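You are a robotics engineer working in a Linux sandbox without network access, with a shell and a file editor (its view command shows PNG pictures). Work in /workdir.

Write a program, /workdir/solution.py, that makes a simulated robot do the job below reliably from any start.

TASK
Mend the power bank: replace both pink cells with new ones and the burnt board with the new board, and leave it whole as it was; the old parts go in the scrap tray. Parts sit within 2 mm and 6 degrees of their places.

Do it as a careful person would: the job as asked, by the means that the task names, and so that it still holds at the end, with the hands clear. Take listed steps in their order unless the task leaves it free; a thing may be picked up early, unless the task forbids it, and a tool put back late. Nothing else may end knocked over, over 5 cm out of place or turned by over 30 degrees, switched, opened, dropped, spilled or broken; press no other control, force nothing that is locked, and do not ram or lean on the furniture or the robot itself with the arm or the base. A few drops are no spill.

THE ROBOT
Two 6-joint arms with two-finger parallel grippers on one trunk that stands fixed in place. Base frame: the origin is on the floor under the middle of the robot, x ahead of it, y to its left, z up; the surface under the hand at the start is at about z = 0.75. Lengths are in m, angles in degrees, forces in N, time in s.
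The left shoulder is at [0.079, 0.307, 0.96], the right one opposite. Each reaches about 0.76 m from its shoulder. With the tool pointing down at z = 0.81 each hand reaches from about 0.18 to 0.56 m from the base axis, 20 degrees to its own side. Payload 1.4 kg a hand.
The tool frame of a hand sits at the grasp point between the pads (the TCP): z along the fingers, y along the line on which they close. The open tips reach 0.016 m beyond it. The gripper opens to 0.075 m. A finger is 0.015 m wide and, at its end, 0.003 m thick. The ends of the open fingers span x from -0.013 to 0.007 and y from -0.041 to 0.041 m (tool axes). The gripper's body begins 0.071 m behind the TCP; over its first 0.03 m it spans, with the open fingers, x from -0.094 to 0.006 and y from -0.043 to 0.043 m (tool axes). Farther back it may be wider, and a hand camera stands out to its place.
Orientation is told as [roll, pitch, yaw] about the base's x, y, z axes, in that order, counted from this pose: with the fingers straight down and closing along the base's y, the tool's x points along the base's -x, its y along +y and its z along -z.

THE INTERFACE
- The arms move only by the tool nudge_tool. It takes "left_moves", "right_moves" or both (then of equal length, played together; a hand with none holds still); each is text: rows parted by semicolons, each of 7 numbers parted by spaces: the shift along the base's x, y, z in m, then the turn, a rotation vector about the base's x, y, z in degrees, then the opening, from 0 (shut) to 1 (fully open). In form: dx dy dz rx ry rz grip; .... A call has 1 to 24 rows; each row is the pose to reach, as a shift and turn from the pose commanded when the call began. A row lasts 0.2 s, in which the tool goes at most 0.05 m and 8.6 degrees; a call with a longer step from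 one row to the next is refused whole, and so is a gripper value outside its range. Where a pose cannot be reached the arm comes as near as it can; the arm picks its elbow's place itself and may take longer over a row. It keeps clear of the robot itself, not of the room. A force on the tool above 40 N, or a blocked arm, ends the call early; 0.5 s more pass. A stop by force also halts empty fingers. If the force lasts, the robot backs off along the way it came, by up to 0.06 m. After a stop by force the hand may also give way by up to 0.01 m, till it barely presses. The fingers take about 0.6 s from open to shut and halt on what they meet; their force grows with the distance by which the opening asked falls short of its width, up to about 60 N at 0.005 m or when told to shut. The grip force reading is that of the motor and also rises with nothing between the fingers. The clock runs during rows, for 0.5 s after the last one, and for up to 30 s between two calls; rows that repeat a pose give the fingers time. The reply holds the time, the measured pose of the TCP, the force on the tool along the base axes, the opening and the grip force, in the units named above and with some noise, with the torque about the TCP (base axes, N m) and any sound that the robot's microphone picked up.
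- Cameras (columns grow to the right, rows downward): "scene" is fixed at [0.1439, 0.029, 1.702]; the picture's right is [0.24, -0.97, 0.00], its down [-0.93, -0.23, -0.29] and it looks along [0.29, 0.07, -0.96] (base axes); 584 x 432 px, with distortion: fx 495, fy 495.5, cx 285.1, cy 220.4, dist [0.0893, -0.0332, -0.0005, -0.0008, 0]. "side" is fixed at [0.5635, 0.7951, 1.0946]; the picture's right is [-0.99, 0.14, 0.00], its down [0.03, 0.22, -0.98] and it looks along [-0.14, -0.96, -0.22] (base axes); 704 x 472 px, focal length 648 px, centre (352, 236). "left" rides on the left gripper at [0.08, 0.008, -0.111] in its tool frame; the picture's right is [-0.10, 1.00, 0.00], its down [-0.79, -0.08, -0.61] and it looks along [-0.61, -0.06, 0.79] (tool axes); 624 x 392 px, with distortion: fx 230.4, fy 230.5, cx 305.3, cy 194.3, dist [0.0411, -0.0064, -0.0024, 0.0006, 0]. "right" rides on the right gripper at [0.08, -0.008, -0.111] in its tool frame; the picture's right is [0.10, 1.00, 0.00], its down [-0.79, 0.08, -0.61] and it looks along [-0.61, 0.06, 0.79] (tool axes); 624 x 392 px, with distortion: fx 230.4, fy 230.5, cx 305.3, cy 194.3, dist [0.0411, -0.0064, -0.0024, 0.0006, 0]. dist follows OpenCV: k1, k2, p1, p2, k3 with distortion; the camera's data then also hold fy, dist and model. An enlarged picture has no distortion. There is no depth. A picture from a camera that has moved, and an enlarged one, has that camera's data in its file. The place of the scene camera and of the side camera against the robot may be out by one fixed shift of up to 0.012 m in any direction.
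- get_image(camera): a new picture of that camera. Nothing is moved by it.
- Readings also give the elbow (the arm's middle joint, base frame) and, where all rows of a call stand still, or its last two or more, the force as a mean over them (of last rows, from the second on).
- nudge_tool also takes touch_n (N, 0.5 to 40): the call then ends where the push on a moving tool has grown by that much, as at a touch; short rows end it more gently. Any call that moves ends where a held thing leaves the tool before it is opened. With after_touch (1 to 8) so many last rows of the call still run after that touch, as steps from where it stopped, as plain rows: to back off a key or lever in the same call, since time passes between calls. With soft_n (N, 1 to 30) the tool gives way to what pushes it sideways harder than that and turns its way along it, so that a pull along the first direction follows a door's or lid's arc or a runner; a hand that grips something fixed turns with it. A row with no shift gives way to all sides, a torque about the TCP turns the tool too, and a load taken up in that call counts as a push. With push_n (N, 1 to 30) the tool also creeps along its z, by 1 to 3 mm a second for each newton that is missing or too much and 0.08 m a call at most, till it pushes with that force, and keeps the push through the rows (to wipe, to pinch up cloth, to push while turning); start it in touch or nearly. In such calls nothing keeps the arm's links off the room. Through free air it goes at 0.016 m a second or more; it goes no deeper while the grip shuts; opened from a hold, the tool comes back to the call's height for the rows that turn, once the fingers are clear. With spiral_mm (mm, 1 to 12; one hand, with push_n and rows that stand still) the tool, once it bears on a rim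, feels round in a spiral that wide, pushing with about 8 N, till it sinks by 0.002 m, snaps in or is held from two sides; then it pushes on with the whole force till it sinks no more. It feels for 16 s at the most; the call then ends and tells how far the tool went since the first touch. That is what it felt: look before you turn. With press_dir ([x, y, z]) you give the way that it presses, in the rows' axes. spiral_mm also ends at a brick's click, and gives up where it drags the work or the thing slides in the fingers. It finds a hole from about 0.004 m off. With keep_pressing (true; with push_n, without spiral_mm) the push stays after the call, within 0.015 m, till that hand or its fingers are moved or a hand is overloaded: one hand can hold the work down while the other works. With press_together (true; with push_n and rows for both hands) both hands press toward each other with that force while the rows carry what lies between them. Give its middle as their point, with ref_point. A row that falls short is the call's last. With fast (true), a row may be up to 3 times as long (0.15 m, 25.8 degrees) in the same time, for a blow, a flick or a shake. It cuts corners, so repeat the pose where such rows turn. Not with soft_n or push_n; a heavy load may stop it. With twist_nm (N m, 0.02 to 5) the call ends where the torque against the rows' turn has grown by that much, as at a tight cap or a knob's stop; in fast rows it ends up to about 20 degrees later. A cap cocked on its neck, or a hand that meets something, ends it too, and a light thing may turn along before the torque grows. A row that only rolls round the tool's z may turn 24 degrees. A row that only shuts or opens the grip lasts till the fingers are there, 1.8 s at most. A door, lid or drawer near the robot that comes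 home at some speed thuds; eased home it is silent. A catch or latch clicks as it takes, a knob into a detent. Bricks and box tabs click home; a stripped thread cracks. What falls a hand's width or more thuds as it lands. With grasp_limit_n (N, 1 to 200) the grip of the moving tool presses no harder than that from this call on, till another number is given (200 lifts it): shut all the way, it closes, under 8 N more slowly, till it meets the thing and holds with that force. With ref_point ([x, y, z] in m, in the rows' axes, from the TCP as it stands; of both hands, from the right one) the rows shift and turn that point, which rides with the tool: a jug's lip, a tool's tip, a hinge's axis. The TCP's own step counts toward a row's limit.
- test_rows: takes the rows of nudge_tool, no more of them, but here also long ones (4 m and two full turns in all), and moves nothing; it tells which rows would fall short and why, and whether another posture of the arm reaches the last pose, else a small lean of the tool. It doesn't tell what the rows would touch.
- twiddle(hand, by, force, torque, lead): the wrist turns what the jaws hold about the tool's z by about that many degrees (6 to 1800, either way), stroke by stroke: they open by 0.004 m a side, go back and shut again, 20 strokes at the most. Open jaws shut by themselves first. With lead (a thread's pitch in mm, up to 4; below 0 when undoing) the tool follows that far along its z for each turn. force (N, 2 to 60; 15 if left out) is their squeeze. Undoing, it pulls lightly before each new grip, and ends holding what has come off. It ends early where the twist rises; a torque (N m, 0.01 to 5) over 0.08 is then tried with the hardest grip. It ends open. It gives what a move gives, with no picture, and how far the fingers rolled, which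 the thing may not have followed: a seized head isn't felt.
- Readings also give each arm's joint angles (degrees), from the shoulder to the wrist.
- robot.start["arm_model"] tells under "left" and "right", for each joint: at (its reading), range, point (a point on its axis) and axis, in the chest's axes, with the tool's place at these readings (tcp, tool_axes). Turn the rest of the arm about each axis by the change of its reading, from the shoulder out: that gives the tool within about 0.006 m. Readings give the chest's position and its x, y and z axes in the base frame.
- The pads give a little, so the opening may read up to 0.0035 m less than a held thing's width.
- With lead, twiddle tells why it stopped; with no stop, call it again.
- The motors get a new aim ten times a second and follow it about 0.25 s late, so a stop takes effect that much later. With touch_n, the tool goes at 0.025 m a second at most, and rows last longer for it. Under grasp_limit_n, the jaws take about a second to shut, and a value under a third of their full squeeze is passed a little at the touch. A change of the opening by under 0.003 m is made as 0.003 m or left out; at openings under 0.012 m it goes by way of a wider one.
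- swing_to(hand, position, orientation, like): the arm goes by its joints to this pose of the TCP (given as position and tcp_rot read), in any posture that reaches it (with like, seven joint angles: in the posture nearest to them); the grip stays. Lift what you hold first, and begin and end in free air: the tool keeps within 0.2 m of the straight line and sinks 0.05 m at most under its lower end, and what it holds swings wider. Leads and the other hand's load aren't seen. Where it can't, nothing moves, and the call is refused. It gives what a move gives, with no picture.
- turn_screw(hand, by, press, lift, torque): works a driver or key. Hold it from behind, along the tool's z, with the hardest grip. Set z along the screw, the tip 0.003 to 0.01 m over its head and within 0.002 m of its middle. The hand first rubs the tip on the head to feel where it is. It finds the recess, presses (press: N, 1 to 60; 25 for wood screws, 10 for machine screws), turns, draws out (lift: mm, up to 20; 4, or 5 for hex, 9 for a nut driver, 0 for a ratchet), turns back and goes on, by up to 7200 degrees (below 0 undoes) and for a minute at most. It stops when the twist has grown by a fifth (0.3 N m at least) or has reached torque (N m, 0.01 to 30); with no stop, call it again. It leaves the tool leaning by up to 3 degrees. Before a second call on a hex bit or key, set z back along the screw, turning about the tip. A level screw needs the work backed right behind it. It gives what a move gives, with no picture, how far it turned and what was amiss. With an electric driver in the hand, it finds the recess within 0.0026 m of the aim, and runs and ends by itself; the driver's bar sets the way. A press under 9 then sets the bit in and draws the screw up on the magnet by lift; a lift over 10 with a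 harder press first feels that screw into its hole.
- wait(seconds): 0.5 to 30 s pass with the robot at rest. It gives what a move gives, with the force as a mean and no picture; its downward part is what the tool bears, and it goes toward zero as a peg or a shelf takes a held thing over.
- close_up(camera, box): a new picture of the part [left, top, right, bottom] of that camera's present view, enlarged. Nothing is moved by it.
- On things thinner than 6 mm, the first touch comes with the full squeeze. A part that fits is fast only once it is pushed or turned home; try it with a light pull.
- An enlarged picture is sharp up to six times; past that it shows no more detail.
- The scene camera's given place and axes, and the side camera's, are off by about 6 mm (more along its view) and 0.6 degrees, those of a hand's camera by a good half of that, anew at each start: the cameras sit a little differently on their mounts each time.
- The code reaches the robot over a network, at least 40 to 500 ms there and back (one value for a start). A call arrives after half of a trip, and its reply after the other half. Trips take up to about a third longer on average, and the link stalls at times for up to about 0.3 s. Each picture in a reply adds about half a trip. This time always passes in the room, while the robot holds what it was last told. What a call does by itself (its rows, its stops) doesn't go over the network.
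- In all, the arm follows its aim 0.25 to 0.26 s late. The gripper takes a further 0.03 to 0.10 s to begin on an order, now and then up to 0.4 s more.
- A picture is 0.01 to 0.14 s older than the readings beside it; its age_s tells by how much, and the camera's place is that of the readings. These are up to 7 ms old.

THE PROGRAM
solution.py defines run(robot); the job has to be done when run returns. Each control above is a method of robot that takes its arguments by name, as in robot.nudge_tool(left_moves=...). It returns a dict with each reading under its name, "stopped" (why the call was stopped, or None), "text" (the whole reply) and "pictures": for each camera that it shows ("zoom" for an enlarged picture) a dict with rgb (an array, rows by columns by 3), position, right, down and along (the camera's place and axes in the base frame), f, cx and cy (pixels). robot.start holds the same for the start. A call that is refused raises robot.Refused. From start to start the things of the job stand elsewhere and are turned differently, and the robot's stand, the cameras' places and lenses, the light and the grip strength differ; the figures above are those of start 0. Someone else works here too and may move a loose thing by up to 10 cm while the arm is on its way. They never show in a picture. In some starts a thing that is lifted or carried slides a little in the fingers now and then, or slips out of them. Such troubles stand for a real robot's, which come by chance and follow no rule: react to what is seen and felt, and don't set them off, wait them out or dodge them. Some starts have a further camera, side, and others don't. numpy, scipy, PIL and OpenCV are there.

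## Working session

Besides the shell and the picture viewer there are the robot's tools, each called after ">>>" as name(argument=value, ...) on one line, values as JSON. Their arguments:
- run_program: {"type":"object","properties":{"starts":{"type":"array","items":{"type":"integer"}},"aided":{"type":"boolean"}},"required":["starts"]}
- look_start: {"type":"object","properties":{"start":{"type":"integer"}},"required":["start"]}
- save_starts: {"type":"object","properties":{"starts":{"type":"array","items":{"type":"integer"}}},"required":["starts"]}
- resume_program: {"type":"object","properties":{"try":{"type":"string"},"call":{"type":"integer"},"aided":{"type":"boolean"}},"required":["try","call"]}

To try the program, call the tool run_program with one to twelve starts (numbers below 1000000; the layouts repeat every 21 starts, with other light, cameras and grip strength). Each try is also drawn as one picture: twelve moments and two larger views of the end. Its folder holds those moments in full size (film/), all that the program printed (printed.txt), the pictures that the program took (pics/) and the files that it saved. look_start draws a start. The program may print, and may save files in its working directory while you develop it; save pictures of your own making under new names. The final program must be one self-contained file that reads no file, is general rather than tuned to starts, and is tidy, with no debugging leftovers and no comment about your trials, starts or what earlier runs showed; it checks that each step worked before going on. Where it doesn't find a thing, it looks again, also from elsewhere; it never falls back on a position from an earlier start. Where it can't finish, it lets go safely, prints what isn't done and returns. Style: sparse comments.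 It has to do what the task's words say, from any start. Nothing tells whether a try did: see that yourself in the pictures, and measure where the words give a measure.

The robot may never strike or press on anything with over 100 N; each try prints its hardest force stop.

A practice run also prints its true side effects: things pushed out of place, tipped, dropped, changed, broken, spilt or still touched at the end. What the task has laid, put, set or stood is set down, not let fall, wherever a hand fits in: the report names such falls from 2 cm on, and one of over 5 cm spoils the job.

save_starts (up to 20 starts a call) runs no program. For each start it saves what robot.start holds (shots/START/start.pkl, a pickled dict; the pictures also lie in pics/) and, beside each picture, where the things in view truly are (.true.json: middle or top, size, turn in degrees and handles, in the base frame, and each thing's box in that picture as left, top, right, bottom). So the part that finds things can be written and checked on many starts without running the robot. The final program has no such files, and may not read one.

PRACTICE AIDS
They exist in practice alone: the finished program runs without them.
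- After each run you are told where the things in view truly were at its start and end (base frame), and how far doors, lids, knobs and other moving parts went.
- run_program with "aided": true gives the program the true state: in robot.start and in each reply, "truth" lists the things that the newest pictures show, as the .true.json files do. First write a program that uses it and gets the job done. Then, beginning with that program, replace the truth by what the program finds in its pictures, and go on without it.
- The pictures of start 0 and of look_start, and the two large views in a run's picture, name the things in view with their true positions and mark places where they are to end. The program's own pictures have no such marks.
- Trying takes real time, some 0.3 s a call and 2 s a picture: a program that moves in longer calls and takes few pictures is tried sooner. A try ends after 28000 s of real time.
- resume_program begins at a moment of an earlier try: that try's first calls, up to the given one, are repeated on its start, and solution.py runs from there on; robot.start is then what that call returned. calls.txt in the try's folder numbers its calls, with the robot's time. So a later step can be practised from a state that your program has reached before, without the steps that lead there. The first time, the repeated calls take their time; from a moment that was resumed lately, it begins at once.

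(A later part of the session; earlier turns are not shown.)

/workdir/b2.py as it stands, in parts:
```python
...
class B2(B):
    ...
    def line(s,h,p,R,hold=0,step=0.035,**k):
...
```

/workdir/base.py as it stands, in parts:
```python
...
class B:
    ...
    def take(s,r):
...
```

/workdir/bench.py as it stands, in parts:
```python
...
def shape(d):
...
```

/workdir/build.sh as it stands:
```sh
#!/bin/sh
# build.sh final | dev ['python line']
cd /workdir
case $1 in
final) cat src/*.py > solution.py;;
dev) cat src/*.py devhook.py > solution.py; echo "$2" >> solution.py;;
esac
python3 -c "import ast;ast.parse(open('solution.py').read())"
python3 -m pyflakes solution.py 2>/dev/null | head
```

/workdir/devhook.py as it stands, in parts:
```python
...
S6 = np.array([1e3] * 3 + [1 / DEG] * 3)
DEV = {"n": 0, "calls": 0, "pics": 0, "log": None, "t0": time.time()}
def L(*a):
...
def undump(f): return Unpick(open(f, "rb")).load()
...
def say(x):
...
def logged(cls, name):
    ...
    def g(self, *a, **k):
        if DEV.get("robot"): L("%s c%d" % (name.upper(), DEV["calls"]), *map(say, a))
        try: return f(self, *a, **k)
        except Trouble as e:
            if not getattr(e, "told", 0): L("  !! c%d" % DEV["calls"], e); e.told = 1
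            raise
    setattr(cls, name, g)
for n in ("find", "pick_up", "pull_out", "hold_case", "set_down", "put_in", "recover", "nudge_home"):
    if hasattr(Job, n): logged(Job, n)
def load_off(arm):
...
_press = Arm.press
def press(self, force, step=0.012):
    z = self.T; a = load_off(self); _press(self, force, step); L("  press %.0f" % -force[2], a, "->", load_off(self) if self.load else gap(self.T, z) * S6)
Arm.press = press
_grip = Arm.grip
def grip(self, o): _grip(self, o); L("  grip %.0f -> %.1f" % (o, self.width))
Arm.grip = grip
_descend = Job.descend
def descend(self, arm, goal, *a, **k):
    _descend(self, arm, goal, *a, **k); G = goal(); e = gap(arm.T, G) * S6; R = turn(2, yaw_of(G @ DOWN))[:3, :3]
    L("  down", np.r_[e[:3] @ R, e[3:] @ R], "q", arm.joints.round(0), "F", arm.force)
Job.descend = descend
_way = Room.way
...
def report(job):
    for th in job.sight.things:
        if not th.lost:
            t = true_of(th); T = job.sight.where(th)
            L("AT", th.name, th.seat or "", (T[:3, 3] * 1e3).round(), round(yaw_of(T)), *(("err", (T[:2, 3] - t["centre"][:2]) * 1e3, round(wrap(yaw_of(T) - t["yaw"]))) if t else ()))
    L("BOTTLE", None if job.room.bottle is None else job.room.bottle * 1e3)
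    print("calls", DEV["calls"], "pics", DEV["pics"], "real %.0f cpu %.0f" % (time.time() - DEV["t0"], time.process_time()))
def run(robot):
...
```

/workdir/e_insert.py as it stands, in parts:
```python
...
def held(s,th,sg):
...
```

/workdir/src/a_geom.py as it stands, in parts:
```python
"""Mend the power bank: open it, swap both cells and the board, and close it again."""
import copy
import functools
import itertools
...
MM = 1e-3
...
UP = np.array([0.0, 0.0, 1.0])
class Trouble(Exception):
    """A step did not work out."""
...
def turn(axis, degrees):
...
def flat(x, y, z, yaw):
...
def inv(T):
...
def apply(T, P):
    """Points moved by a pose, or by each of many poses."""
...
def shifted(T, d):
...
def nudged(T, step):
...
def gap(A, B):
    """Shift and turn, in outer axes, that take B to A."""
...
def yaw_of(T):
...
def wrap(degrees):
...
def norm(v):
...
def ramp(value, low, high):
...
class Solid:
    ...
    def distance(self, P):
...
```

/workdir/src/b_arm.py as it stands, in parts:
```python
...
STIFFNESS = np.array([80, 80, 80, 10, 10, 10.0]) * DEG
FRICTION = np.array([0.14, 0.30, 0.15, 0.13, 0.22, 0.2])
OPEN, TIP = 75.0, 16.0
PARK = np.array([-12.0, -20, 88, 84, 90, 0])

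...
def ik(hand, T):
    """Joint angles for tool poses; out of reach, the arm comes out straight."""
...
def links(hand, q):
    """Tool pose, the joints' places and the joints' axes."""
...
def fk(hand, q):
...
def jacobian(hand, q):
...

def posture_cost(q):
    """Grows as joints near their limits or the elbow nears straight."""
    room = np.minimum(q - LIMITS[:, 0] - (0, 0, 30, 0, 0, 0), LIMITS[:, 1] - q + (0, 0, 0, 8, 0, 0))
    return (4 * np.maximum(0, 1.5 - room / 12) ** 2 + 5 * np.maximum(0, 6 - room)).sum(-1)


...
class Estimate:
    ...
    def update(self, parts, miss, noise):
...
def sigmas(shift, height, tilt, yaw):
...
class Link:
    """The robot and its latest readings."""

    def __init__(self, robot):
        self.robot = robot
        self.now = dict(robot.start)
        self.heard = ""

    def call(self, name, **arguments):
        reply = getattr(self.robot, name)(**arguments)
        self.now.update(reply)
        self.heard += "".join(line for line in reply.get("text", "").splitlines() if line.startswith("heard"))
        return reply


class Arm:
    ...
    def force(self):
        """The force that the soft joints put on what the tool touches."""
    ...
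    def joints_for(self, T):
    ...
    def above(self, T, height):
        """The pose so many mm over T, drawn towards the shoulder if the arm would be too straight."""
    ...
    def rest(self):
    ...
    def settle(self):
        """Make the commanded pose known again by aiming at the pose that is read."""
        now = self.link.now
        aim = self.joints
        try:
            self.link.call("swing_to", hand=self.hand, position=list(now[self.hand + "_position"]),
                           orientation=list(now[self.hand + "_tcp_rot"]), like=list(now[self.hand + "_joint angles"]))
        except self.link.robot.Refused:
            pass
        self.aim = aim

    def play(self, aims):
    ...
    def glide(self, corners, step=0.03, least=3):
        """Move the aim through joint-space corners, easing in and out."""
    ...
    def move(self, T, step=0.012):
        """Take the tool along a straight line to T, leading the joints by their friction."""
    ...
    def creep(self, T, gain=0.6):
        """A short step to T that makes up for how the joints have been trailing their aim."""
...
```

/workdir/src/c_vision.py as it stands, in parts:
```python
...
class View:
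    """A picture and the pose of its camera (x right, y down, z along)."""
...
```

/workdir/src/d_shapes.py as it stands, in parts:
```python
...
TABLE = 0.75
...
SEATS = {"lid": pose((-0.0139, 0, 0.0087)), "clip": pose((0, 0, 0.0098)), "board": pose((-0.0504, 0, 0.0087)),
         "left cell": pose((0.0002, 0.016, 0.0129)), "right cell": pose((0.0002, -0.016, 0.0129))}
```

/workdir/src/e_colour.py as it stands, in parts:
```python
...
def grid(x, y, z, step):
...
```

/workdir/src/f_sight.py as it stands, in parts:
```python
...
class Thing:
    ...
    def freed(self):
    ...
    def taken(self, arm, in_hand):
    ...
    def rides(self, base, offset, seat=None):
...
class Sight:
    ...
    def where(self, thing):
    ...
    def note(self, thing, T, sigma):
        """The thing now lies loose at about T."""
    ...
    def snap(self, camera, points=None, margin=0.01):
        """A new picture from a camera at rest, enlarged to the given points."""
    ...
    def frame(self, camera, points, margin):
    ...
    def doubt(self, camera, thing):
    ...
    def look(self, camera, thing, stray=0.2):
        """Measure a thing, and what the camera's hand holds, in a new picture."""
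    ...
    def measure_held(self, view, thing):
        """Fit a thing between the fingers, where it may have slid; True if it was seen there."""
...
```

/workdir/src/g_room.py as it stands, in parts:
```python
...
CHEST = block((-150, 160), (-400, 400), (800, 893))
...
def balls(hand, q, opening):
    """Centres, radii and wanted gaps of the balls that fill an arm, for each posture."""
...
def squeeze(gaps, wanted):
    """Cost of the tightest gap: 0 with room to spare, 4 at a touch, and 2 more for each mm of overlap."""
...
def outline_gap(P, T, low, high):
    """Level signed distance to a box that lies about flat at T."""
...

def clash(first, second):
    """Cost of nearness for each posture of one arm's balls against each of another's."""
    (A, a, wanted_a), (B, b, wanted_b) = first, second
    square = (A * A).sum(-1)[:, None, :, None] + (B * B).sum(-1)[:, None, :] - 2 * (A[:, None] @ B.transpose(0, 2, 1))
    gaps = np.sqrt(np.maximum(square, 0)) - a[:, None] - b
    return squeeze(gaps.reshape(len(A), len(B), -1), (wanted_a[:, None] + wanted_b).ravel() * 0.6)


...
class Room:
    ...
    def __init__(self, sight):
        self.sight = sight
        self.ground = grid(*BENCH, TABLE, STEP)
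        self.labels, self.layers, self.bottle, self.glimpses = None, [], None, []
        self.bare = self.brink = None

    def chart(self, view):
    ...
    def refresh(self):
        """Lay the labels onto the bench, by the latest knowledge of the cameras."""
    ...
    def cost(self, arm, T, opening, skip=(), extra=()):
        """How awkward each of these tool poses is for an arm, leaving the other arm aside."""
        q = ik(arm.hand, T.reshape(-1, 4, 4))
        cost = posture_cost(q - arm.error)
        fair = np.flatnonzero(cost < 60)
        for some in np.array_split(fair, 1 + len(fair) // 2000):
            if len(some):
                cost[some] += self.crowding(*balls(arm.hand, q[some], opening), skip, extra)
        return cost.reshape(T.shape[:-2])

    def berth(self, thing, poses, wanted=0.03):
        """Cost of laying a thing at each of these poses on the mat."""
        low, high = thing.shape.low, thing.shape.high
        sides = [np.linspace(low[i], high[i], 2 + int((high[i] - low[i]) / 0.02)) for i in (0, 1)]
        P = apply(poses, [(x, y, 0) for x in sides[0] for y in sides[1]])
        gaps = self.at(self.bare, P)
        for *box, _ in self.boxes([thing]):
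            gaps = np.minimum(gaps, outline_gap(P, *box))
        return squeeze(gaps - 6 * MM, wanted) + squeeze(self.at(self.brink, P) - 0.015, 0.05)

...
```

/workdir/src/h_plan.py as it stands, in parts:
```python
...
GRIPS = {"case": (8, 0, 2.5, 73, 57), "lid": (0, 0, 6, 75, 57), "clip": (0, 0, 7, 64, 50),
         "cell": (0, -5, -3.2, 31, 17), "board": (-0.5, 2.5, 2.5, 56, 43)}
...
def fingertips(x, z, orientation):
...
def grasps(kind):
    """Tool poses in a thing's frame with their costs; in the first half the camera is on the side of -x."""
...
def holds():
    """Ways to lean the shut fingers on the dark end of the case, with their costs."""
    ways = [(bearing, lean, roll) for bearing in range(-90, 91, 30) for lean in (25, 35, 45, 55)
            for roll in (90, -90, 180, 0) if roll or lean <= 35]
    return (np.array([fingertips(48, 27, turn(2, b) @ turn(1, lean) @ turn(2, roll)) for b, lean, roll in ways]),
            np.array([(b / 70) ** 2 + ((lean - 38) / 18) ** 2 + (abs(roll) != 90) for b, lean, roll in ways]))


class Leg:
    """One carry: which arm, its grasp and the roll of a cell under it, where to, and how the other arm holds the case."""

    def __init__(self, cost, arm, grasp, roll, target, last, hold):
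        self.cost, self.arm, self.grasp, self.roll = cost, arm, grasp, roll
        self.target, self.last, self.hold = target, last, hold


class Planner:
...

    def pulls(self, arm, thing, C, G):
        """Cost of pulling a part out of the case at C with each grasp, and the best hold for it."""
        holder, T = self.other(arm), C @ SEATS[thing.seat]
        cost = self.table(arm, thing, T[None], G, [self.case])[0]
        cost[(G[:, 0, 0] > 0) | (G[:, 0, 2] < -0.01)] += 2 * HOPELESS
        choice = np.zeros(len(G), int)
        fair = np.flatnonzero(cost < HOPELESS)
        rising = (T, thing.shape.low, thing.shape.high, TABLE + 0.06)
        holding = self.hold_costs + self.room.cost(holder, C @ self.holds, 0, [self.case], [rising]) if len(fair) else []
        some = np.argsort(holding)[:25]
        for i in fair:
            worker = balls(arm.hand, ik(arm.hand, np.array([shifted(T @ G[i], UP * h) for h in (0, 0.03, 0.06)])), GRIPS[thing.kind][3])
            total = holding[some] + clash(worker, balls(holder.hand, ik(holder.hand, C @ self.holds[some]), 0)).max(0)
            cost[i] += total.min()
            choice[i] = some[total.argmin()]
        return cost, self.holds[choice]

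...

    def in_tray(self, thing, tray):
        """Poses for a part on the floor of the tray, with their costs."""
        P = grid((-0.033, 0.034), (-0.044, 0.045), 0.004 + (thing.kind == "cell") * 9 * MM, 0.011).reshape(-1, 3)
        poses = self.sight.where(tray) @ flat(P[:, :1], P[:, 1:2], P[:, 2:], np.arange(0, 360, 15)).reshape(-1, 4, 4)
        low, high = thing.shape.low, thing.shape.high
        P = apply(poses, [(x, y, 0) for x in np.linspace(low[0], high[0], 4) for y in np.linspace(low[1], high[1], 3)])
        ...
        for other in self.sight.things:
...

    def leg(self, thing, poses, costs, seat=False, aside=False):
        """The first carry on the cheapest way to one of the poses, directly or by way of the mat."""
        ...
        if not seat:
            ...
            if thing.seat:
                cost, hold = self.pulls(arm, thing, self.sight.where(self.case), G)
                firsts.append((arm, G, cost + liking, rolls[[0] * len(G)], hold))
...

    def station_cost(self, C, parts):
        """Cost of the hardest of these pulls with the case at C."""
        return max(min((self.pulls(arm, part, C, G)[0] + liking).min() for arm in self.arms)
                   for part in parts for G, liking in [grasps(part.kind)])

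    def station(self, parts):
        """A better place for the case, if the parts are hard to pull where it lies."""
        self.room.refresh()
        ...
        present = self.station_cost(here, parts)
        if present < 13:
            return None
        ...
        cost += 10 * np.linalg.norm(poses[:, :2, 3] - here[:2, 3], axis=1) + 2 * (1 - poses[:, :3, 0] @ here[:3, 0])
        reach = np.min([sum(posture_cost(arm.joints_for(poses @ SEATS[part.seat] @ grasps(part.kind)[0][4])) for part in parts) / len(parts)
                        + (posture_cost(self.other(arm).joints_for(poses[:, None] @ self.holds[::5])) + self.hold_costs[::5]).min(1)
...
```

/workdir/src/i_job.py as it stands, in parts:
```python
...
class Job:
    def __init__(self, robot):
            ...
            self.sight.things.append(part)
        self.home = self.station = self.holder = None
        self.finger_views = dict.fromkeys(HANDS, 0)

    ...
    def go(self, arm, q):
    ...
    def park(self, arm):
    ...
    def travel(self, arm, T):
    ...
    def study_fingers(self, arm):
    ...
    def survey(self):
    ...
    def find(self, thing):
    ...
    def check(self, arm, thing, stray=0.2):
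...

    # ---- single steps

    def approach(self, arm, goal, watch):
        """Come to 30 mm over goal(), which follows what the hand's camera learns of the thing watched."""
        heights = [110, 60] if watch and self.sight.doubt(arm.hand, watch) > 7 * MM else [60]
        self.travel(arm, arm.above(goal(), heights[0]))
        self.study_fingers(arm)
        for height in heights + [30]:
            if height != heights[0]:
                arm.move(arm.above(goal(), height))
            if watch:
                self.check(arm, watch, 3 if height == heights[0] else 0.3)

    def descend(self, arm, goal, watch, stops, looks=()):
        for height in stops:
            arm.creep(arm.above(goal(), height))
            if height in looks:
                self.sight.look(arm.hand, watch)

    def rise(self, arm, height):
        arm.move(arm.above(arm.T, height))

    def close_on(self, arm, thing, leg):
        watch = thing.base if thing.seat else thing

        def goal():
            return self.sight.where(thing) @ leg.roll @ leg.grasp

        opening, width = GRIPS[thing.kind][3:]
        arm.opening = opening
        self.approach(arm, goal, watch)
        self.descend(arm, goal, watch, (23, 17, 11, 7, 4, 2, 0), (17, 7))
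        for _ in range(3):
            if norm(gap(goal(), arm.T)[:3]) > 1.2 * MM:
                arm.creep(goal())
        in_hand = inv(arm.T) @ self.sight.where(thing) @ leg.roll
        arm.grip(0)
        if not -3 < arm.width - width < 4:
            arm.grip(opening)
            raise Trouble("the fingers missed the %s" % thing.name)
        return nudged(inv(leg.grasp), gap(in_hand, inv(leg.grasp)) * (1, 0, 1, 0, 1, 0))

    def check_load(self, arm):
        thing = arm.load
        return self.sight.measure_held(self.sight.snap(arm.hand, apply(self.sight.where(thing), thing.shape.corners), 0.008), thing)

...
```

```bash
cd /workdir && python3 - <<'E'
import re
def sub(f, a, b, n=1):
    s=open('src/'+f).read(); assert s.count(a)>=1,(f,a); open('src/'+f,'w').write(s.replace(a,b) if n==0 else s.replace(a,b,n))
# ---- arm
sub('b_arm.py','''def posture_cost(q):''','''def bend(hand, q, force):
    """How far the soft joints must be aimed beyond q for the tool to press with a force."""
    T, places, axes = links(hand, q)
    return np.cross(axes, T[..., None, :3, 3] - places) @ force / STIFFNESS


def overshoot(hand, q, aim):
    return np.linalg.norm(fk(hand, aim)[..., :3, 3] - fk(hand, q)[..., :3, 3], axis=-1)


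def posture_cost(q):''')
sub('b_arm.py','''    """The robot and its latest readings."""''','''    """The robot, its latest readings, and how many more catches were heard to open than to close."""''')
sub('b_arm.py','''        self.heard = ""

    def call(self, name, **arguments):
        reply = getattr(self.robot, name)(**arguments)
        self.now.update(reply)
        self.heard += "".join(line for line in reply.get("text", "").splitlines() if line.startswith("heard"))
        return reply
''','''        self.unsnapped = 0

    def call(self, name, **arguments):
        try:
            reply = getattr(self.robot, name)(**arguments)
        except self.robot.Refused as refusal:
            raise Trouble("%s was refused: %s" % (name, refusal))
        self.now.update(reply)
        heard = " ".join(line for line in reply.get("text", "").splitlines() if line.startswith("heard"))
        self.unsnapped += heard.count("pop") - heard.count("snap")
        return reply
''')
sub('b_arm.py','''        try:
            self.link.call("swing_to", hand=self.hand, position=list(now[self.hand + "_position"]),
                           orientation=list(now[self.hand + "_tcp_rot"]), like=list(now[self.hand + "_joint angles"]))
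        except self.link.robot.Refused:
            pass
''','''        with contextlib.suppress(Trouble):
            self.link.call("swing_to", hand=self.hand, position=list(now[self.hand + "_position"]),
                           orientation=list(now[self.hand + "_tcp_rot"]), like=list(now[self.hand + "_joint angles"]))
''')
sub('a_geom.py','import copy\n','import contextlib\nimport copy\n')
sub('b_arm.py','''    def press(self, force, step=0.012):
        """Lean on what the tool touches with this force."""
        J = jacobian(self.hand, self.joints)[:3]
        self.glide([self.joints + J.T @ force / STIFFNESS], step)

    def relax(self):
        self.glide([self.joints], 0.02)
''','''    def press(self, newtons):
        """Bear down on what the tool touches."""
        q = self.joints
        lead = bend(self.hand, q, -newtons * UP)
        self.glide([q + lead * min(1, MOST_OVERSHOOT / overshoot(self.hand, q, q + lead))], 0.012)

    def relax(self):
        self.press(2)
        self.glide([self.joints], 0.02)
''')
sub('b_arm.py','OPEN, TIP = 75.0, 16.0\n','OPEN, TIP, MOST_OVERSHOOT = 75.0, 16.0, 0.12\n')
# ---- sight
sub('f_sight.py','''        for _ in range(3):
            if points is None:
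                picture = self.link.call("get_image", camera=camera)["pictures"][camera]
            else:
                picture = self.link.call("close_up", camera=camera, box=self.frame(camera, points, margin))["pictures"]["zoom"]
            if camera == "scene":
                break
            arm = self.arms[camera]
            if norm(apply(arm.reading, self.lenses[camera].eye) - picture["position"]) < 0.9 * MM:
                break
            arm.rest()
        view = View(picture, camera)
''','''        def take():
            if points is None:
                return View(self.link.call("get_image", camera=camera)["pictures"][camera], camera)
            return View(self.link.call("close_up", camera=camera, box=self.frame(camera, points, margin))["pictures"]["zoom"], camera)

        view = take()
        arm, lens = self.arms.get(camera), self.lenses[camera]
        if arm and norm(apply(arm.reading, lens.eye) - view.eye) > 0.9 * MM:
            arm.rest()
            view = take()
            lens.T = inv(arm.reading) @ view.T
''')
# ---- room
sub('g_room.py','''        self.labels, self.layers, self.bottle, self.glimpses = None, [], None, []
        self.bare = self.brink = None
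''','''        self.labels = self.bare = self.brink = self.bottle = None
        self.layers, self.shunned = [], []
''')
sub('g_room.py','''        q = ik(arm.hand, T.reshape(-1, 4, 4))
        cost = posture_cost(q - arm.error)
''','''        poses = T.reshape(-1, 4, 4)
        q = ik(arm.hand, poses)
        cost = posture_cost(q - arm.error)
        for who, failed in self.shunned:
            cost += 8 * (who is arm) * ramp(np.linalg.norm((poses - failed) / (0.25, 0.25, 0.25, 0.02), axis=(1, 2)), 1.5, 0.5)
''')
sub('g_room.py','''        low, high = thing.shape.low, thing.shape.high
        sides = [np.linspace(low[i], high[i], 2 + int((high[i] - low[i]) / 0.02)) for i in (0, 1)]
        P = apply(poses, [(x, y, 0) for x in sides[0] for y in sides[1]])
''','''        P = apply(poses, footprint(thing.shape))
''')
sub('g_room.py','''def clash(first''','''def footprint(shape, margin=0.0):
    """Points over a shape's plan, with a margin on the sides where the fingers go."""
    low, high = shape.low - (0, margin, 0), shape.high + (0, margin, 0)
    xs, ys = (np.linspace(low[i], high[i], 2 + int((high[i] - low[i]) / 0.017)) for i in (0, 1))
    return np.array([(x, y, 0) for x in xs for y in ys])


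def clash(first''')
sub('g_room.py','''    def berth(self''','''    def leaning(self, arm, T, newtons, extra=()):
        """Cost of bearing down on the case with shut fingers at each of these poses."""
        q = arm.joints_for(T)
        aim = q + bend(arm.hand, q, -newtons * UP)
        P, radius, _ = balls(arm.hand, aim, 0)
        return (self.cost(arm, T, 0, [self.sight.case], extra) + (overshoot(arm.hand, q, aim) / 0.085) ** 4
                + posture_cost(aim) / 4 + squeeze(CHEST.distance(P) - radius, 0.01))

    def berth(self''')
# ---- planner
sub('h_plan.py','''TILTS =''','''# Where to push a part home with a fingertip: x and z in mm.
PUSHES = {"lid": (0, 17.6), "clip": (0, 13.9), "cell": (-18, 9), "board": (6.5, 6)}
HOLD_N = {"lid": 18, "clip": 18, "cell": 18, "board": 23}
TILTS =''')
sub('h_plan.py','''for lean in (25, 35, 45, 55)''','''for lean in (5, 15, 25, 35, 45, 55)''')
sub('h_plan.py','''((lean - 38) / 18) ** 2''','''((lean - 30) / 22) ** 2''')
sub('h_plan.py','''    def pulls(self, arm, thing, C, G):
        """Cost of pulling a part out of the case at C with each grasp, and the best hold for it."""
        holder, T = self.other(arm), C @ SEATS[thing.seat]
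''','''    def pulls(self, arm, thing, seat, C, G):
        """Cost of pulling a part out of the case at C with each grasp, and the best hold for it."""
        holder, T = self.other(arm), C @ SEATS[seat]
''')
sub('h_plan.py','''self.room.cost(holder, C @ self.holds, 0, [self.case], [rising]) if''','''self.room.leaning(holder, C @ self.holds, HOLD_N[thing.kind], [rising]) if''')
sub('h_plan.py','''some = np.argsort(holding)[:25]''','''some = np.argsort(holding)[:35]''')
sub('h_plan.py','''self.pulls(arm, thing, self.sight.where(self.case), G)''','''self.pulls(arm, thing, thing.seat, self.sight.where(self.case), G)''')
s=open('src/h_plan.py').read()
a=s.index('    def in_tray('); b=s.index('    def leg(')
s=s[:a]+'''    def push(self, part):
        """The arm, and its pose on the case, for pushing a part home with the fingertips."""
        ways = list(itertools.product(range(0, 360, 30), (0, -15, -30)))
        spots = SEATS[part.seat] @ np.array([fingertips(*PUSHES[part.kind], turn(2, b) @ turn(1, tilt)) for b, tilt in ways])
        costs = np.array([self.room.leaning(arm, self.sight.where(self.case) @ spots, 22) for arm in self.arms])
        costs += [(wrap(b) / 120) ** 2 + ((tilt + 12) / 15) ** 2 for b, tilt in ways]
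        i, k = np.unravel_index(costs.argmin(), costs.shape)
        return self.arms[i], spots[k]

    def tray_poses(self, part, tray):
        """Poses for a part on the floor of the tray, their costs, and the costs of reaching them."""
        T = self.sight.where(tray)
        P = grid((-0.032, 0.033), (-0.044, 0.045), 0.004 + (part.kind == "cell") * 9 * MM, 0.008).reshape(-1, 3)
        poses = T @ flat(P[:, :1], P[:, 1:2], P[:, 2:], np.arange(0, 360, 15)).reshape(-1, 4, 4)
        room = -outline_gap(apply(poses, footprint(part.shape)), T, tray.shape.low, tray.shape.high).max(-1) - 9 * MM
        poses, cost = poses[room > 0], squeeze(room[room > 0, None], 5 * MM)
        for other in self.sight.things:
            if other.base is tray:
                cost += overlap(part, poses, other, self.sight.where(other))
        chance = np.random.default_rng(0).uniform(0, 8, len(cost))
        some = np.argsort(cost + chance)[:600]
        G, liking = (a[::2] for a in grasps(part.kind))
        reach = np.min([(self.table(arm, part, poses[some], G, (), 10) + liking).min(1) for arm in self.arms], axis=0)
        best = np.argsort((cost + chance)[some] + reach)[:180]
        return poses[some[best]], cost[some[best]], reach[best]

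    def in_tray(self, parts, tray):
        """Poses in the tray for the first of these parts, with costs that leave room for the rest."""
        options = [self.tray_poses(part, tray) for part in parts]
        total = np.zeros([len(poses) for poses, _, _ in options], np.float32)
        for i, (poses, cost, reach) in enumerate(options):
            total += np.expand_dims(cost + reach * (i > 0), [k for k in range(len(parts)) if k != i])
            for j in range(i):
                table = np.array([overlap(parts[i], poses, parts[j], T) for T in options[j][0]])
                total += np.expand_dims(table, [k for k in range(len(parts)) if k not in (i, j)])
        cost = total.reshape(len(total), -1).min(1)
        return options[0][0], cost - cost.min()

'''+s[b:]
s=s.replace('''class Leg:''','''def overlap(part, poses, other, T):
    """Cost of laying a part at each of these poses with another at T."""
    gaps = outline_gap(apply(poses, footprint(part.shape, 8 * MM)), T, other.shape.low, other.shape.high)
    return np.minimum(squeeze(gaps, 6 * MM), 20)


class Leg:''')
a=s.index('    def station_cost(')
t=s[a:]
t=t.replace('''        """Cost of the hardest of these pulls with the case at C."""
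        return max(min((self.pulls(arm, part, C, G)[0] + liking).min() for arm in self.arms)
                   for part in parts for G, liking in [grasps(part.kind)])''','''        """Cost of the hardest of these parts, given by seat, with the case at C."""
        return max(min((self.pulls(arm, part, seat, C, G)[0] + liking).min() for arm in self.arms)
                   for seat, part in parts.items() for G, liking in [grasps(part.kind)])''')
t=t.replace('''sum(posture_cost(arm.joints_for(poses @ SEATS[part.seat] @ grasps(part.kind)[0][4])) for part in parts) / len(parts)''','''np.mean([posture_cost(arm.joints_for(poses @ SEATS[seat] @ grasps(part.kind)[0][4]))
                                 for seat, part in parts.items()], axis=0)''')
t=t.replace("def station(self, parts):","def station(self, parts, bearable):").replace("if present < 13:","if present < bearable:").replace("hard to pull where","hard to get at where")
open('src/h_plan.py','w').write(s[:a]+t)

# ---- job
s=open('src/i_job.py').read()
a=s.index('    # ---- single steps')
s=s[:a]+'''    # ---- single steps

    def approach(self, arm, goal, watch):
        """Come to 30 mm over goal(), which follows what the hand's camera learns of the thing watched."""
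        self.attempt = arm, goal()
        if arm.load:
            heights = [44, 30] if watch else [30]
        else:
            heights = [110, 60, 30] if self.sight.doubt(arm.hand, watch) > 7 * MM else [60, 30]
        self.travel(arm, arm.above(goal(), heights[0]))
        self.study_fingers(arm)
        for height in heights:
            if height != heights[0]:
                arm.move(arm.above(goal(), height))
            if watch:
                self.check(arm, watch, 3 if height == heights[0] else 0.3)
        if norm(gap(goal(), self.attempt[1])[:3]) > 0.03:
            raise Trouble("the %s has been moved" % watch.name)

    def descend(self, arm, goal, watch, stops, looks=()):
        """Creep down until the hand bears on something; returns how many mm it is then over goal()."""
        for height in stops:
            arm.creep(arm.above(goal(), height))
            if arm.force[2] < -5.5:
                break
            if height in looks:
                self.sight.look(arm.hand, watch)
        return gap(arm.T, goal())[2] / MM

    def rise(self, arm, height):
        arm.move(arm.above(arm.T, height))

    def close_on(self, arm, thing, leg):
        """Grip a thing; returns its pose in the tool's frame."""
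        watch = thing.base if thing.seat else thing

        def goal():
            return self.sight.where(thing) @ leg.roll @ leg.grasp

        opening, width = GRIPS[thing.kind][3:]
        arm.opening = opening
        self.approach(arm, goal, watch)
        self.descend(arm, goal, watch, (23, 17, 11, 7, 4, 2, 0), (17, 7))
        for _ in range(3):
            if norm(gap(goal(), arm.T)[:3]) > 1.2 * MM and arm.force[2] > -5.5:
                arm.creep(goal())
        if gap(arm.T, goal())[2] > 3 * MM:
            raise Trouble("the fingers do not get down beside the %s" % thing.name)
        in_hand = inv(arm.T) @ self.sight.where(thing) @ leg.roll
        arm.grip(0)
        if not -3 < arm.width - width < 4:
            arm.grip(opening)
            raise Trouble("the fingers missed the %s" % thing.name)
        return nudged(inv(leg.grasp), gap(in_hand, inv(leg.grasp)) * (1, 0, 1, 0, 1, 0))

    def check_load(self, arm):
        thing = arm.load
        return self.sight.measure_held(self.sight.snap(arm.hand, apply(self.sight.where(thing), thing.shape.corners), 0.008), thing)

    def pick_up(self, thing, leg):
        in_hand = self.close_on(leg.arm, thing, leg)
        thing.taken(leg.arm, in_hand)
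        self.rise(leg.arm, 30)
        self.check_load(leg.arm)

    def lean_on(self, arm, spot):
        """Rest the shut fingertips on a spot of the case."""
        def goal():
            return self.sight.where(self.case) @ spot

        arm.opening = 0
        self.approach(arm, goal, self.case)
        if self.descend(arm, goal, self.case, (18, 9, 3, -2, -5)) > 8:
            raise Trouble("something is in the way of the fingertips")

    def hold_case(self, arm, hold, newtons):
        self.lean_on(arm, hold)
        self.holder = arm
        arm.press(newtons)
        if abs(gap(arm.T, self.sight.where(self.case) @ hold)[2]) > 0.015:
            raise Trouble("the hand missed the end of the case")

    def let_case_go(self):
        arm, self.holder = self.holder, None
        if arm:
            arm.relax()
            self.rise(arm, 50)

    def empty_seats(self):
        return len(SEATS) - sum(part.seat is not None for part in self.sight.things)

    def pull_out(self, part, leg):
        arm, holder = leg.arm, self.planner.other(leg.arm)
        self.hold_case(holder, leg.hold, HOLD_N[part.kind] + 3 * self.setbacks)
        in_hand = self.close_on(arm, part, leg)
        start, aim, held_at = arm.T, fk(arm.hand, arm.aim), holder.T
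        for lift in range(8, 81, 8):
            arm.glide([ik(arm.hand, arm.above(aim, lift))])
            risen, popped = gap(arm.T, start)[2], self.link.unsnapped > self.empty_seats()
            if risen > (0.01 if popped else 0.02):
                break
        case_down = popped or gap(holder.T, held_at)[2] < 1.5 * MM
        if risen < 0.01 or not case_down or arm.width < GRIPS[part.kind][4] - 5:
            arm.glide([ik(arm.hand, aim)], 0.012)
            arm.grip(GRIPS[part.kind][3])
            raise Trouble("the %s did not come loose" % part.name)
        part.taken(arm, in_hand)
        self.link.unsnapped = max(self.link.unsnapped, self.empty_seats())
        arm.move(arm.above(start, 36))
        self.let_case_go()
        self.check_load(arm)

    def release(self, arm):
        """Open a little with no force on the thing held."""
        arm.relax()
        arm.grip(arm.width + 10)

    def set_down(self, thing, target, base=None):
        arm = thing.arm
        offset = inv(self.sight.where(base)) @ target if base else target

        def goal():
            return (self.sight.where(base) @ offset if base else target) @ inv(thing.in_hand)

        self.approach(arm, goal, base)
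        if self.descend(arm, goal, base, (20, 12, 6, 2, -2, -4)) > min(7 + 5 * self.setbacks, 22):
            raise Trouble("something is in the way of the %s" % thing.name)
        for _ in range(3):
            height = arm.T[2, 3]
            arm.press(4)
            if arm.T[2, 3] > height - 1.5 * MM:
                break
        else:
            raise Trouble("nothing bears the %s there" % thing.name)
        T = self.sight.where(thing)
        self.release(arm)
        if base:
            thing.rides(base, inv(self.sight.where(base)) @ T)
        else:
            self.sight.note(thing, flat(*T[:2, 3], target[2, 3], yaw_of(T)), sigmas(2, 0.5, 0.3, 2))
        self.rise(arm, 50)
        if not base:
            self.check(arm, thing)

    def push_home(self, arm, unsnapped):
        """Press harder and harder until fewer catches than so many are open."""
        for newtons in (6, 12, 18, 25):
            if self.link.unsnapped < unsnapped:
                break
            arm.press(newtons)
        return self.link.unsnapped < unsnapped

    def put_in(self, part, seat):
        arm = part.arm
        for shift in (0, -1.2, 1.2):
            def goal():
                return self.sight.where(self.case) @ shifted(SEATS[seat], (shift * MM, 0, 0)) @ inv(part.in_hand)

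            if shift == 0:
                self.approach(arm, goal, self.case)
            else:
                arm.move(arm.above(goal(), 28))
                self.check(arm, self.case, 1)
            unsnapped = self.link.unsnapped
            height = self.descend(arm, goal, self.case, (24, 19, 14, 10, 7, 4, 1, -2), (19, 10))
            if height < 8 and self.push_home(arm, unsnapped):
                break
            arm.relax()
        else:
            raise Trouble("the %s does not snap in" % part.name)
        grasp = inv(part.in_hand)
        self.release(arm)
        part.rides(self.case, SEATS[seat], seat)
        self.fitted.append(part)
        self.sight.look(arm.hand, self.case, 1)
        for height in (6, 45):
            arm.move(arm.above(self.sight.where(part) @ grasp, height))
        self.check(arm, self.case, 1)

    def push_again(self, part):
        arm, spot = self.planner.push(part)
        unsnapped = self.link.unsnapped
        self.lean_on(arm, spot)
        self.push_home(arm, unsnapped)
        arm.relax()
        self.rise(arm, 50)
        self.fitted.remove(part)

    # ---- what to do next

    def carry(self, thing, poses, costs=np.zeros(1), seat=None, base=None, aside=False):
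        """Do the next part of bringing a thing to one of the poses; True once it is there."""
        leg = self.planner.leg(thing, poses, costs, seat is not None, aside)
        if thing.seat:
            self.pull_out(thing, leg)
        elif not thing.arm:
            self.pick_up(thing, leg)
        elif leg.last and seat:
            self.put_in(thing, seat)
            return True
        else:
            self.set_down(thing, leg.target, base if leg.last else None)
            return leg.last
        return False

    def to_seat(self, part, seat, aside=False):
        return self.carry(part, (self.sight.where(self.case) @ SEATS[seat])[None], seat=seat, aside=aside)

    def lay_aside(self, thing):
        poses, costs = self.planner.spots(thing, 1500, 0.01)
        self.carry(thing, poses, costs + 20 * np.linalg.norm((poses - self.sight.where(thing))[:, :2, 3], axis=1))

    def known(self, *things):
        for thing in things:
            if thing.lost:
                self.find(thing)

    def step(self):
        """Take the next step; False when none is left."""
        load = next((arm.load for arm in self.arms if arm.load), None)
        if load and self.setbacks >= 3:
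            self.lay_aside(load)
            return True
        self.known(self.case)
        seats = [seat for seat in self.old if self.old[seat].base is not self.tray or not self.new[seat].seat]
        covers = [part for part in (self.lid, self.clip) if part.seat or part.arm]
        loose = [part for part in self.fitted if self.link.unsnapped > self.empty_seats() and (part is self.lid or not self.lid.seat)]
        if self.station is None and not load and not loose:
            self.choose_station(seats)
        if loose and not load:
            self.push_again(loose[-1])
        elif self.station is not None:
            if self.carry(self.case, self.station[None]):
                self.station = None
        elif seats and covers:
            self.to_seat(covers[0], covers[0].kind, aside=True)
        elif seats and self.old[seats[0]].base is not self.tray:
            parts = [self.old[seat] for seat in seats]
            self.known(parts[0], self.tray)
            self.carry(parts[0], *self.planner.in_tray(parts, self.tray), base=self.tray)
        elif seats:
            self.known(self.new[seats[0]])
            self.to_seat(self.new[seats[0]], seats[0])
        elif not (self.clip.seat and self.lid.seat):
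            part = self.lid if self.clip.seat else self.clip
            self.known(part)
            self.to_seat(part, part.kind)
        elif self.home is not None:
            if self.carry(self.case, self.home[None]):
                self.home = None
        else:
            return False
        return True

    def choose_station(self, seats):
        """Decide whether the case has to be shifted for the work that is left."""
        pulls = {part.seat: part for part in (self.lid, self.clip, *self.old.values()) if part.seat and seats}
        if pulls:
            self.station = self.planner.station(pulls, 13 if self.lid.seat else 25)
        elif self.setbacks and not self.lid.seat:
            self.station = self.planner.station({"lid": self.lid}, 25)
        if self.home is None and self.station is not None:
            self.home = self.sight.where(self.case)

    def recover(self):
        """After a step that failed: take note of what has fallen, and lift the hands off the work."""
        if self.attempt:
            self.room.shunned.append(self.attempt)
        for arm in self.arms:
            thing = arm.load
            if thing and arm.width < thing.width - 5:
                T = self.sight.where(thing)
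                self.sight.note(thing, flat(*T[:2, 3], thing.rest, yaw_of(T)), sigmas(40, 3, 3, 30))
                thing.lost = True
        for arm in self.arms:
            if arm is not self.holder and arm.T[2, 3] < TABLE + 0.07:
                with contextlib.suppress(Trouble):
                    if arm.force[2] < -4:
                        arm.relax()
                    self.rise(arm, 40)
        with contextlib.suppress(Trouble):
            self.let_case_go()

    def mend(self):
        self.survey()
        self.work()

    def work(self):
        failures = 0
        while failures < 15 and self.setbacks < 6:
            self.attempt = None
            try:
                if not self.step():
                    break
                self.setbacks = 0
            except Trouble:
                failures += 1
                self.setbacks += 1
                self.recover()
        for arm in self.arms:
            self.park(arm)


def run(robot):
    Job(robot).mend()
'''
s=s.replace('''        self.home = self.station = self.holder = None
''','''        self.home = self.station = self.holder = self.attempt = None
        self.fitted, self.setbacks = [], 0
''')
open('src/i_job.py','w').write(s)

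s=open('devhook.py').read()
s=s.replace('''def press(self, force, step=0.012):
    z = self.T; a = load_off(self); _press(self, force, step); L("  press %.0f" % -force[2], a, "->", load_off(self) if self.load else gap(self.T, z) * S6)''','''def press(self, n):
    z = self.T; a = load_off(self); _press(self, n)
    if n > 2: L("  press %.0f" % n, a, "->", load_off(self) if self.load and self.load.kind != "case" else gap(self.T, z) * S6, "over %.0f" % (overshoot(self.hand, self.joints, self.aim) * 1e3))''')
s=s.replace('''    _descend(self, arm, goal, *a, **k); G''','''    r = _descend(self, arm, goal, *a, **k); G''').replace('''"F", arm.force)
''','''"F", arm.force); return r
''')
s=s.replace('"recover", "nudge_home")','"recover", "push_again", "lay_aside")').replace('("find", ','("carry", "find", ') 
s=s.replace('''if DEV.get("robot"): L("%s c%d"''','''if DEV.get("robot") and name != "carry": L("%s c%d"''')
s=s.replace('''*extra)
''','''*[e[:150] for e in extra if not e.startswith("stopped")])
''')
s=s.replace('''    print("calls", DEV["calls"]''','''    print("troubles", open("log.txt").read().count("!!"), "calls", DEV["calls"]''')
open('devhook.py','w').write(s)
E
./build.sh dev 'DEV["keep"]=1'
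cat > offl.py <<'E'
# offline: load a state dump with the current sources
from dev import *
import types
G={'__name__':'sol'}
import glob
exec(''.join(open(f).read() for f in sorted(glob.glob('src/*.py')))+open('devhook.py').read(),G)
globals().update({k:G[k] for k in G if not k.startswith('__')})
def J(run,c=None):
    fs=sorted(glob.glob(f'runs/{run}/s[0-9]*.pkl')); f=fs[0] if c is None else f'runs/{run}/s{c:04d}.pkl'
    j=undump(f); DEV['job']=j
    for o,k,v in ((j.room,'shunned',[]),(j,'fitted',[]),(j,'setbacks',0),(j.link,'unsnapped',0)):
        if not hasattr(o,k): setattr(o,k,v)
    return j
E
cat > t9.py <<'E'
from offl import *
import time
for r in ['032_start9']+['033_start%d'%s for s in (0,1,3,4,5,6)]:
    j=J(r); p=j.planner; t=time.time()
    parts={x.seat:x for x in j.sight.things if x.seat}
    C=j.sight.where(j.case); j.room.refresh()
    S=p.station(parts,13); print(r,'here %.1f'%p.station_cost(C,parts), None if S is None else ((S[:2,3]*1e3).round(),round(yaw_of(S)),round(p.station_cost(S,parts),1)),'%.1fs'%(time.time()-t))
    if S is not None: j.sight.estimate.value[j.case]=S
    t=time.time(); old=list(j.old.values()); j.lid.freed(); j.lid.lost=True
    for i,o in enumerate(old):
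        poses,c=p.in_tray(old[i:],j.tray); leg=p.leg(o,poses,c)
        h=p.other(leg.arm); q=h.joints_for(j.sight.where(j.case)@leg.hold)
        if not leg.last:
            o.freed(); j.sight.note(o,leg.target,sigmas(1,1,1,1)); leg2=p.leg(o,poses,c)
        else: leg2=leg
        off=inv(j.sight.where(j.tray))@leg2.target
        print('   ',say(leg),'hold',q.round(),'over %.0f'%(1e3*overshoot(h.hand,q,q+bend(h.hand,q,-20*UP))), '' if leg2 is leg else say(leg2)[:32],'tray',(off[:2,3]*1e3).round(),round(yaw_of(off)))
        o.rides(j.tray,off)
    print('    %.1fs'%(time.time()-t))
E
python3 t9.py
```

```text
032_start9 here 1.0 None 0.5s
    [left cost 3.5 A tilt -35 roll 0 last [ 378. -234.] -91] hold [ 11.  40. 105.  24.  54.  18.] over 73  tray [-0. 20.] 180
    [left cost 7.9 A tilt -40 roll 0 last [ 426. -235.] -91] hold [ 11.  40. 105.  24.  54.  18.] over 73  tray [ -0. -28.] 180
    [left cost 12.7 A tilt -25 roll 0 mat [500. -60.] -30] hold [ 15.  55.  78.  56.  54. -15.] over 69 [right cost 1.0 A tilt -30 roll  tray [ 0. -4.] -90
    1.7s
033_start0 here 82.2 (array([ 295., -155.]), -60, np.float64(1.2)) 4.2s
    [left cost 0.9 A tilt -30 roll 0 last [393. -27.] -51] hold [  5.  38. 107.  50.  59. -28.] over 54  tray [  0. -28.] -165
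    [left cost 1.0 A tilt -30 roll 0 last [356. -43.] -66] hold [  5.  38. 107.  50.  59. -28.] over 54  tray [ 0. 12.] 180
    [left cost 1.8 A tilt -30 roll 0 last [334. -52.] 24] hold [  5.  38. 107.  50.  59. -28.] over 54  tray [ 0. 36.] -90
    1.9s
033_start1 here 4.0 None 0.3s
    [left cost 5.6 A tilt -35 roll 0 last [ 497. -111.] -88] hold [19. 65. 59. 46. 46. 14.] over 104  tray [ 0. 20.] 180
    [left cost 7.9 A tilt -40 roll 0 last [ 544. -109.] -88] hold [22. 65. 55. 51. 56. 15.] over 97  tray [  0. -28.] 180
    [left cost 10.7 A tilt -40 roll 0 last [ 520. -102.] 2] hold [25. 67. 48. 58. 66. 17.] over 90  tray [ 8. -4.] -90
    1.0s
033_start3 here 2.4 None 0.3s
    [left cost 3.4 A tilt -30 roll 0 last [ 288. -135.] -90] hold [ 27.  39. 113.  21.  45.  10.] over 69  tray [ 0. 20.] 180
    [left cost 1.3 A tilt -25 roll 0 last [ 336. -135.] -90] hold [ 27.  39. 113.  21.  45.  10.] over 69  tray [  0. -28.] 180
    [left cost 7.9 A tilt -18 roll 0 last [ 312. -127.] -0] hold [ 31.  36. 111.  25.  56.  13.] over 64  tray [ 8. -4.] -90
    1.8s
033_start4 here 2.3 None 0.4s
    [left cost 13.4 A tilt -30 roll 0 mat [580.  20.] 0] hold [15. 68. 49. 60. 55.  5.] over 91 [right cost 1.7 A tilt -35 roll  tray [ 16. -12.] -90
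    [left cost 15.3 A tilt -25 roll 0 mat [ 440. -140.] -45] hold [12. 70. 50. 58. 45.  2.] over 98 [right cost 3.2 A tilt -35 roll  tray [-16. -12.] -90
    [left cost 13.3 A tilt -18 roll 0 mat [420. -60.] 15] hold [15. 68. 49. 60. 55.  5.] over 91 [right cost 0.3 A tilt -25 roll  tray [ 0. 36.] -90
    1.6s
033_start5 here 90.0 (array([445., -65.]), 120, np.float64(3.7)) 4.1s
    [right cost 2.2 A tilt -25 roll 0 last [388.  79.] 116] hold [26. 50. 92. 15. 50. 34.] over 107  tray [-16. -12.] 90
    [right cost 4.9 A tilt -30 roll 0 last [417.  93.] 116] hold [26. 50. 92. 15. 50. 34.] over 107  tray [ 16. -12.] 90
    [right cost 3.9 A tilt -25 roll 0 last [382. 129.] 116] hold [28. 50. 85. 26. 60. 33.] over 101  tray [-0. 36.] 90
    1.6s
033_start6 here 66.4 (array([ 325., -125.]), -50, np.float64(4.2)) 5.3s
    [left cost 3.7 A tilt -35 roll 0 last [428. -17.] -39] hold [ 16.  42.  95.  53.  67. -26.] over 49  tray [  0. -28.] -165
    [left cost 3.6 A tilt -35 roll 0 last [396. -40.] -54] hold [ 16.  42.  95.  53.  67. -26.] over 49  tray [ 0. 12.] 180
    [left cost 1.9 A tilt -25 roll 0 last [377. -55.] -144] hold [ 16.  42.  95.  53.  67. -26.] over 49  tray [ 0. 36.] 90
    1.8s
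```

```bash
cd /workdir && cat > sm <<'E'
#!/bin/sh
# sm runprefix : troubles per run
for d in $(ls -d runs/$1_start* | sort -t t -k3 -n); do echo "== $d: $(grep -c '^P[IU][CL]' $d/log.txt) picks, $(grep -c 'TRUE' $d/log.txt) puts"; grep -n '!!\|Traceback\|Error\|^FIND\|^PUSH_AG\|^LAY' $d/log.txt | head -${2:-8} | cut -c1-130; done
E
chmod +x sm
```

```text
(no output)
```

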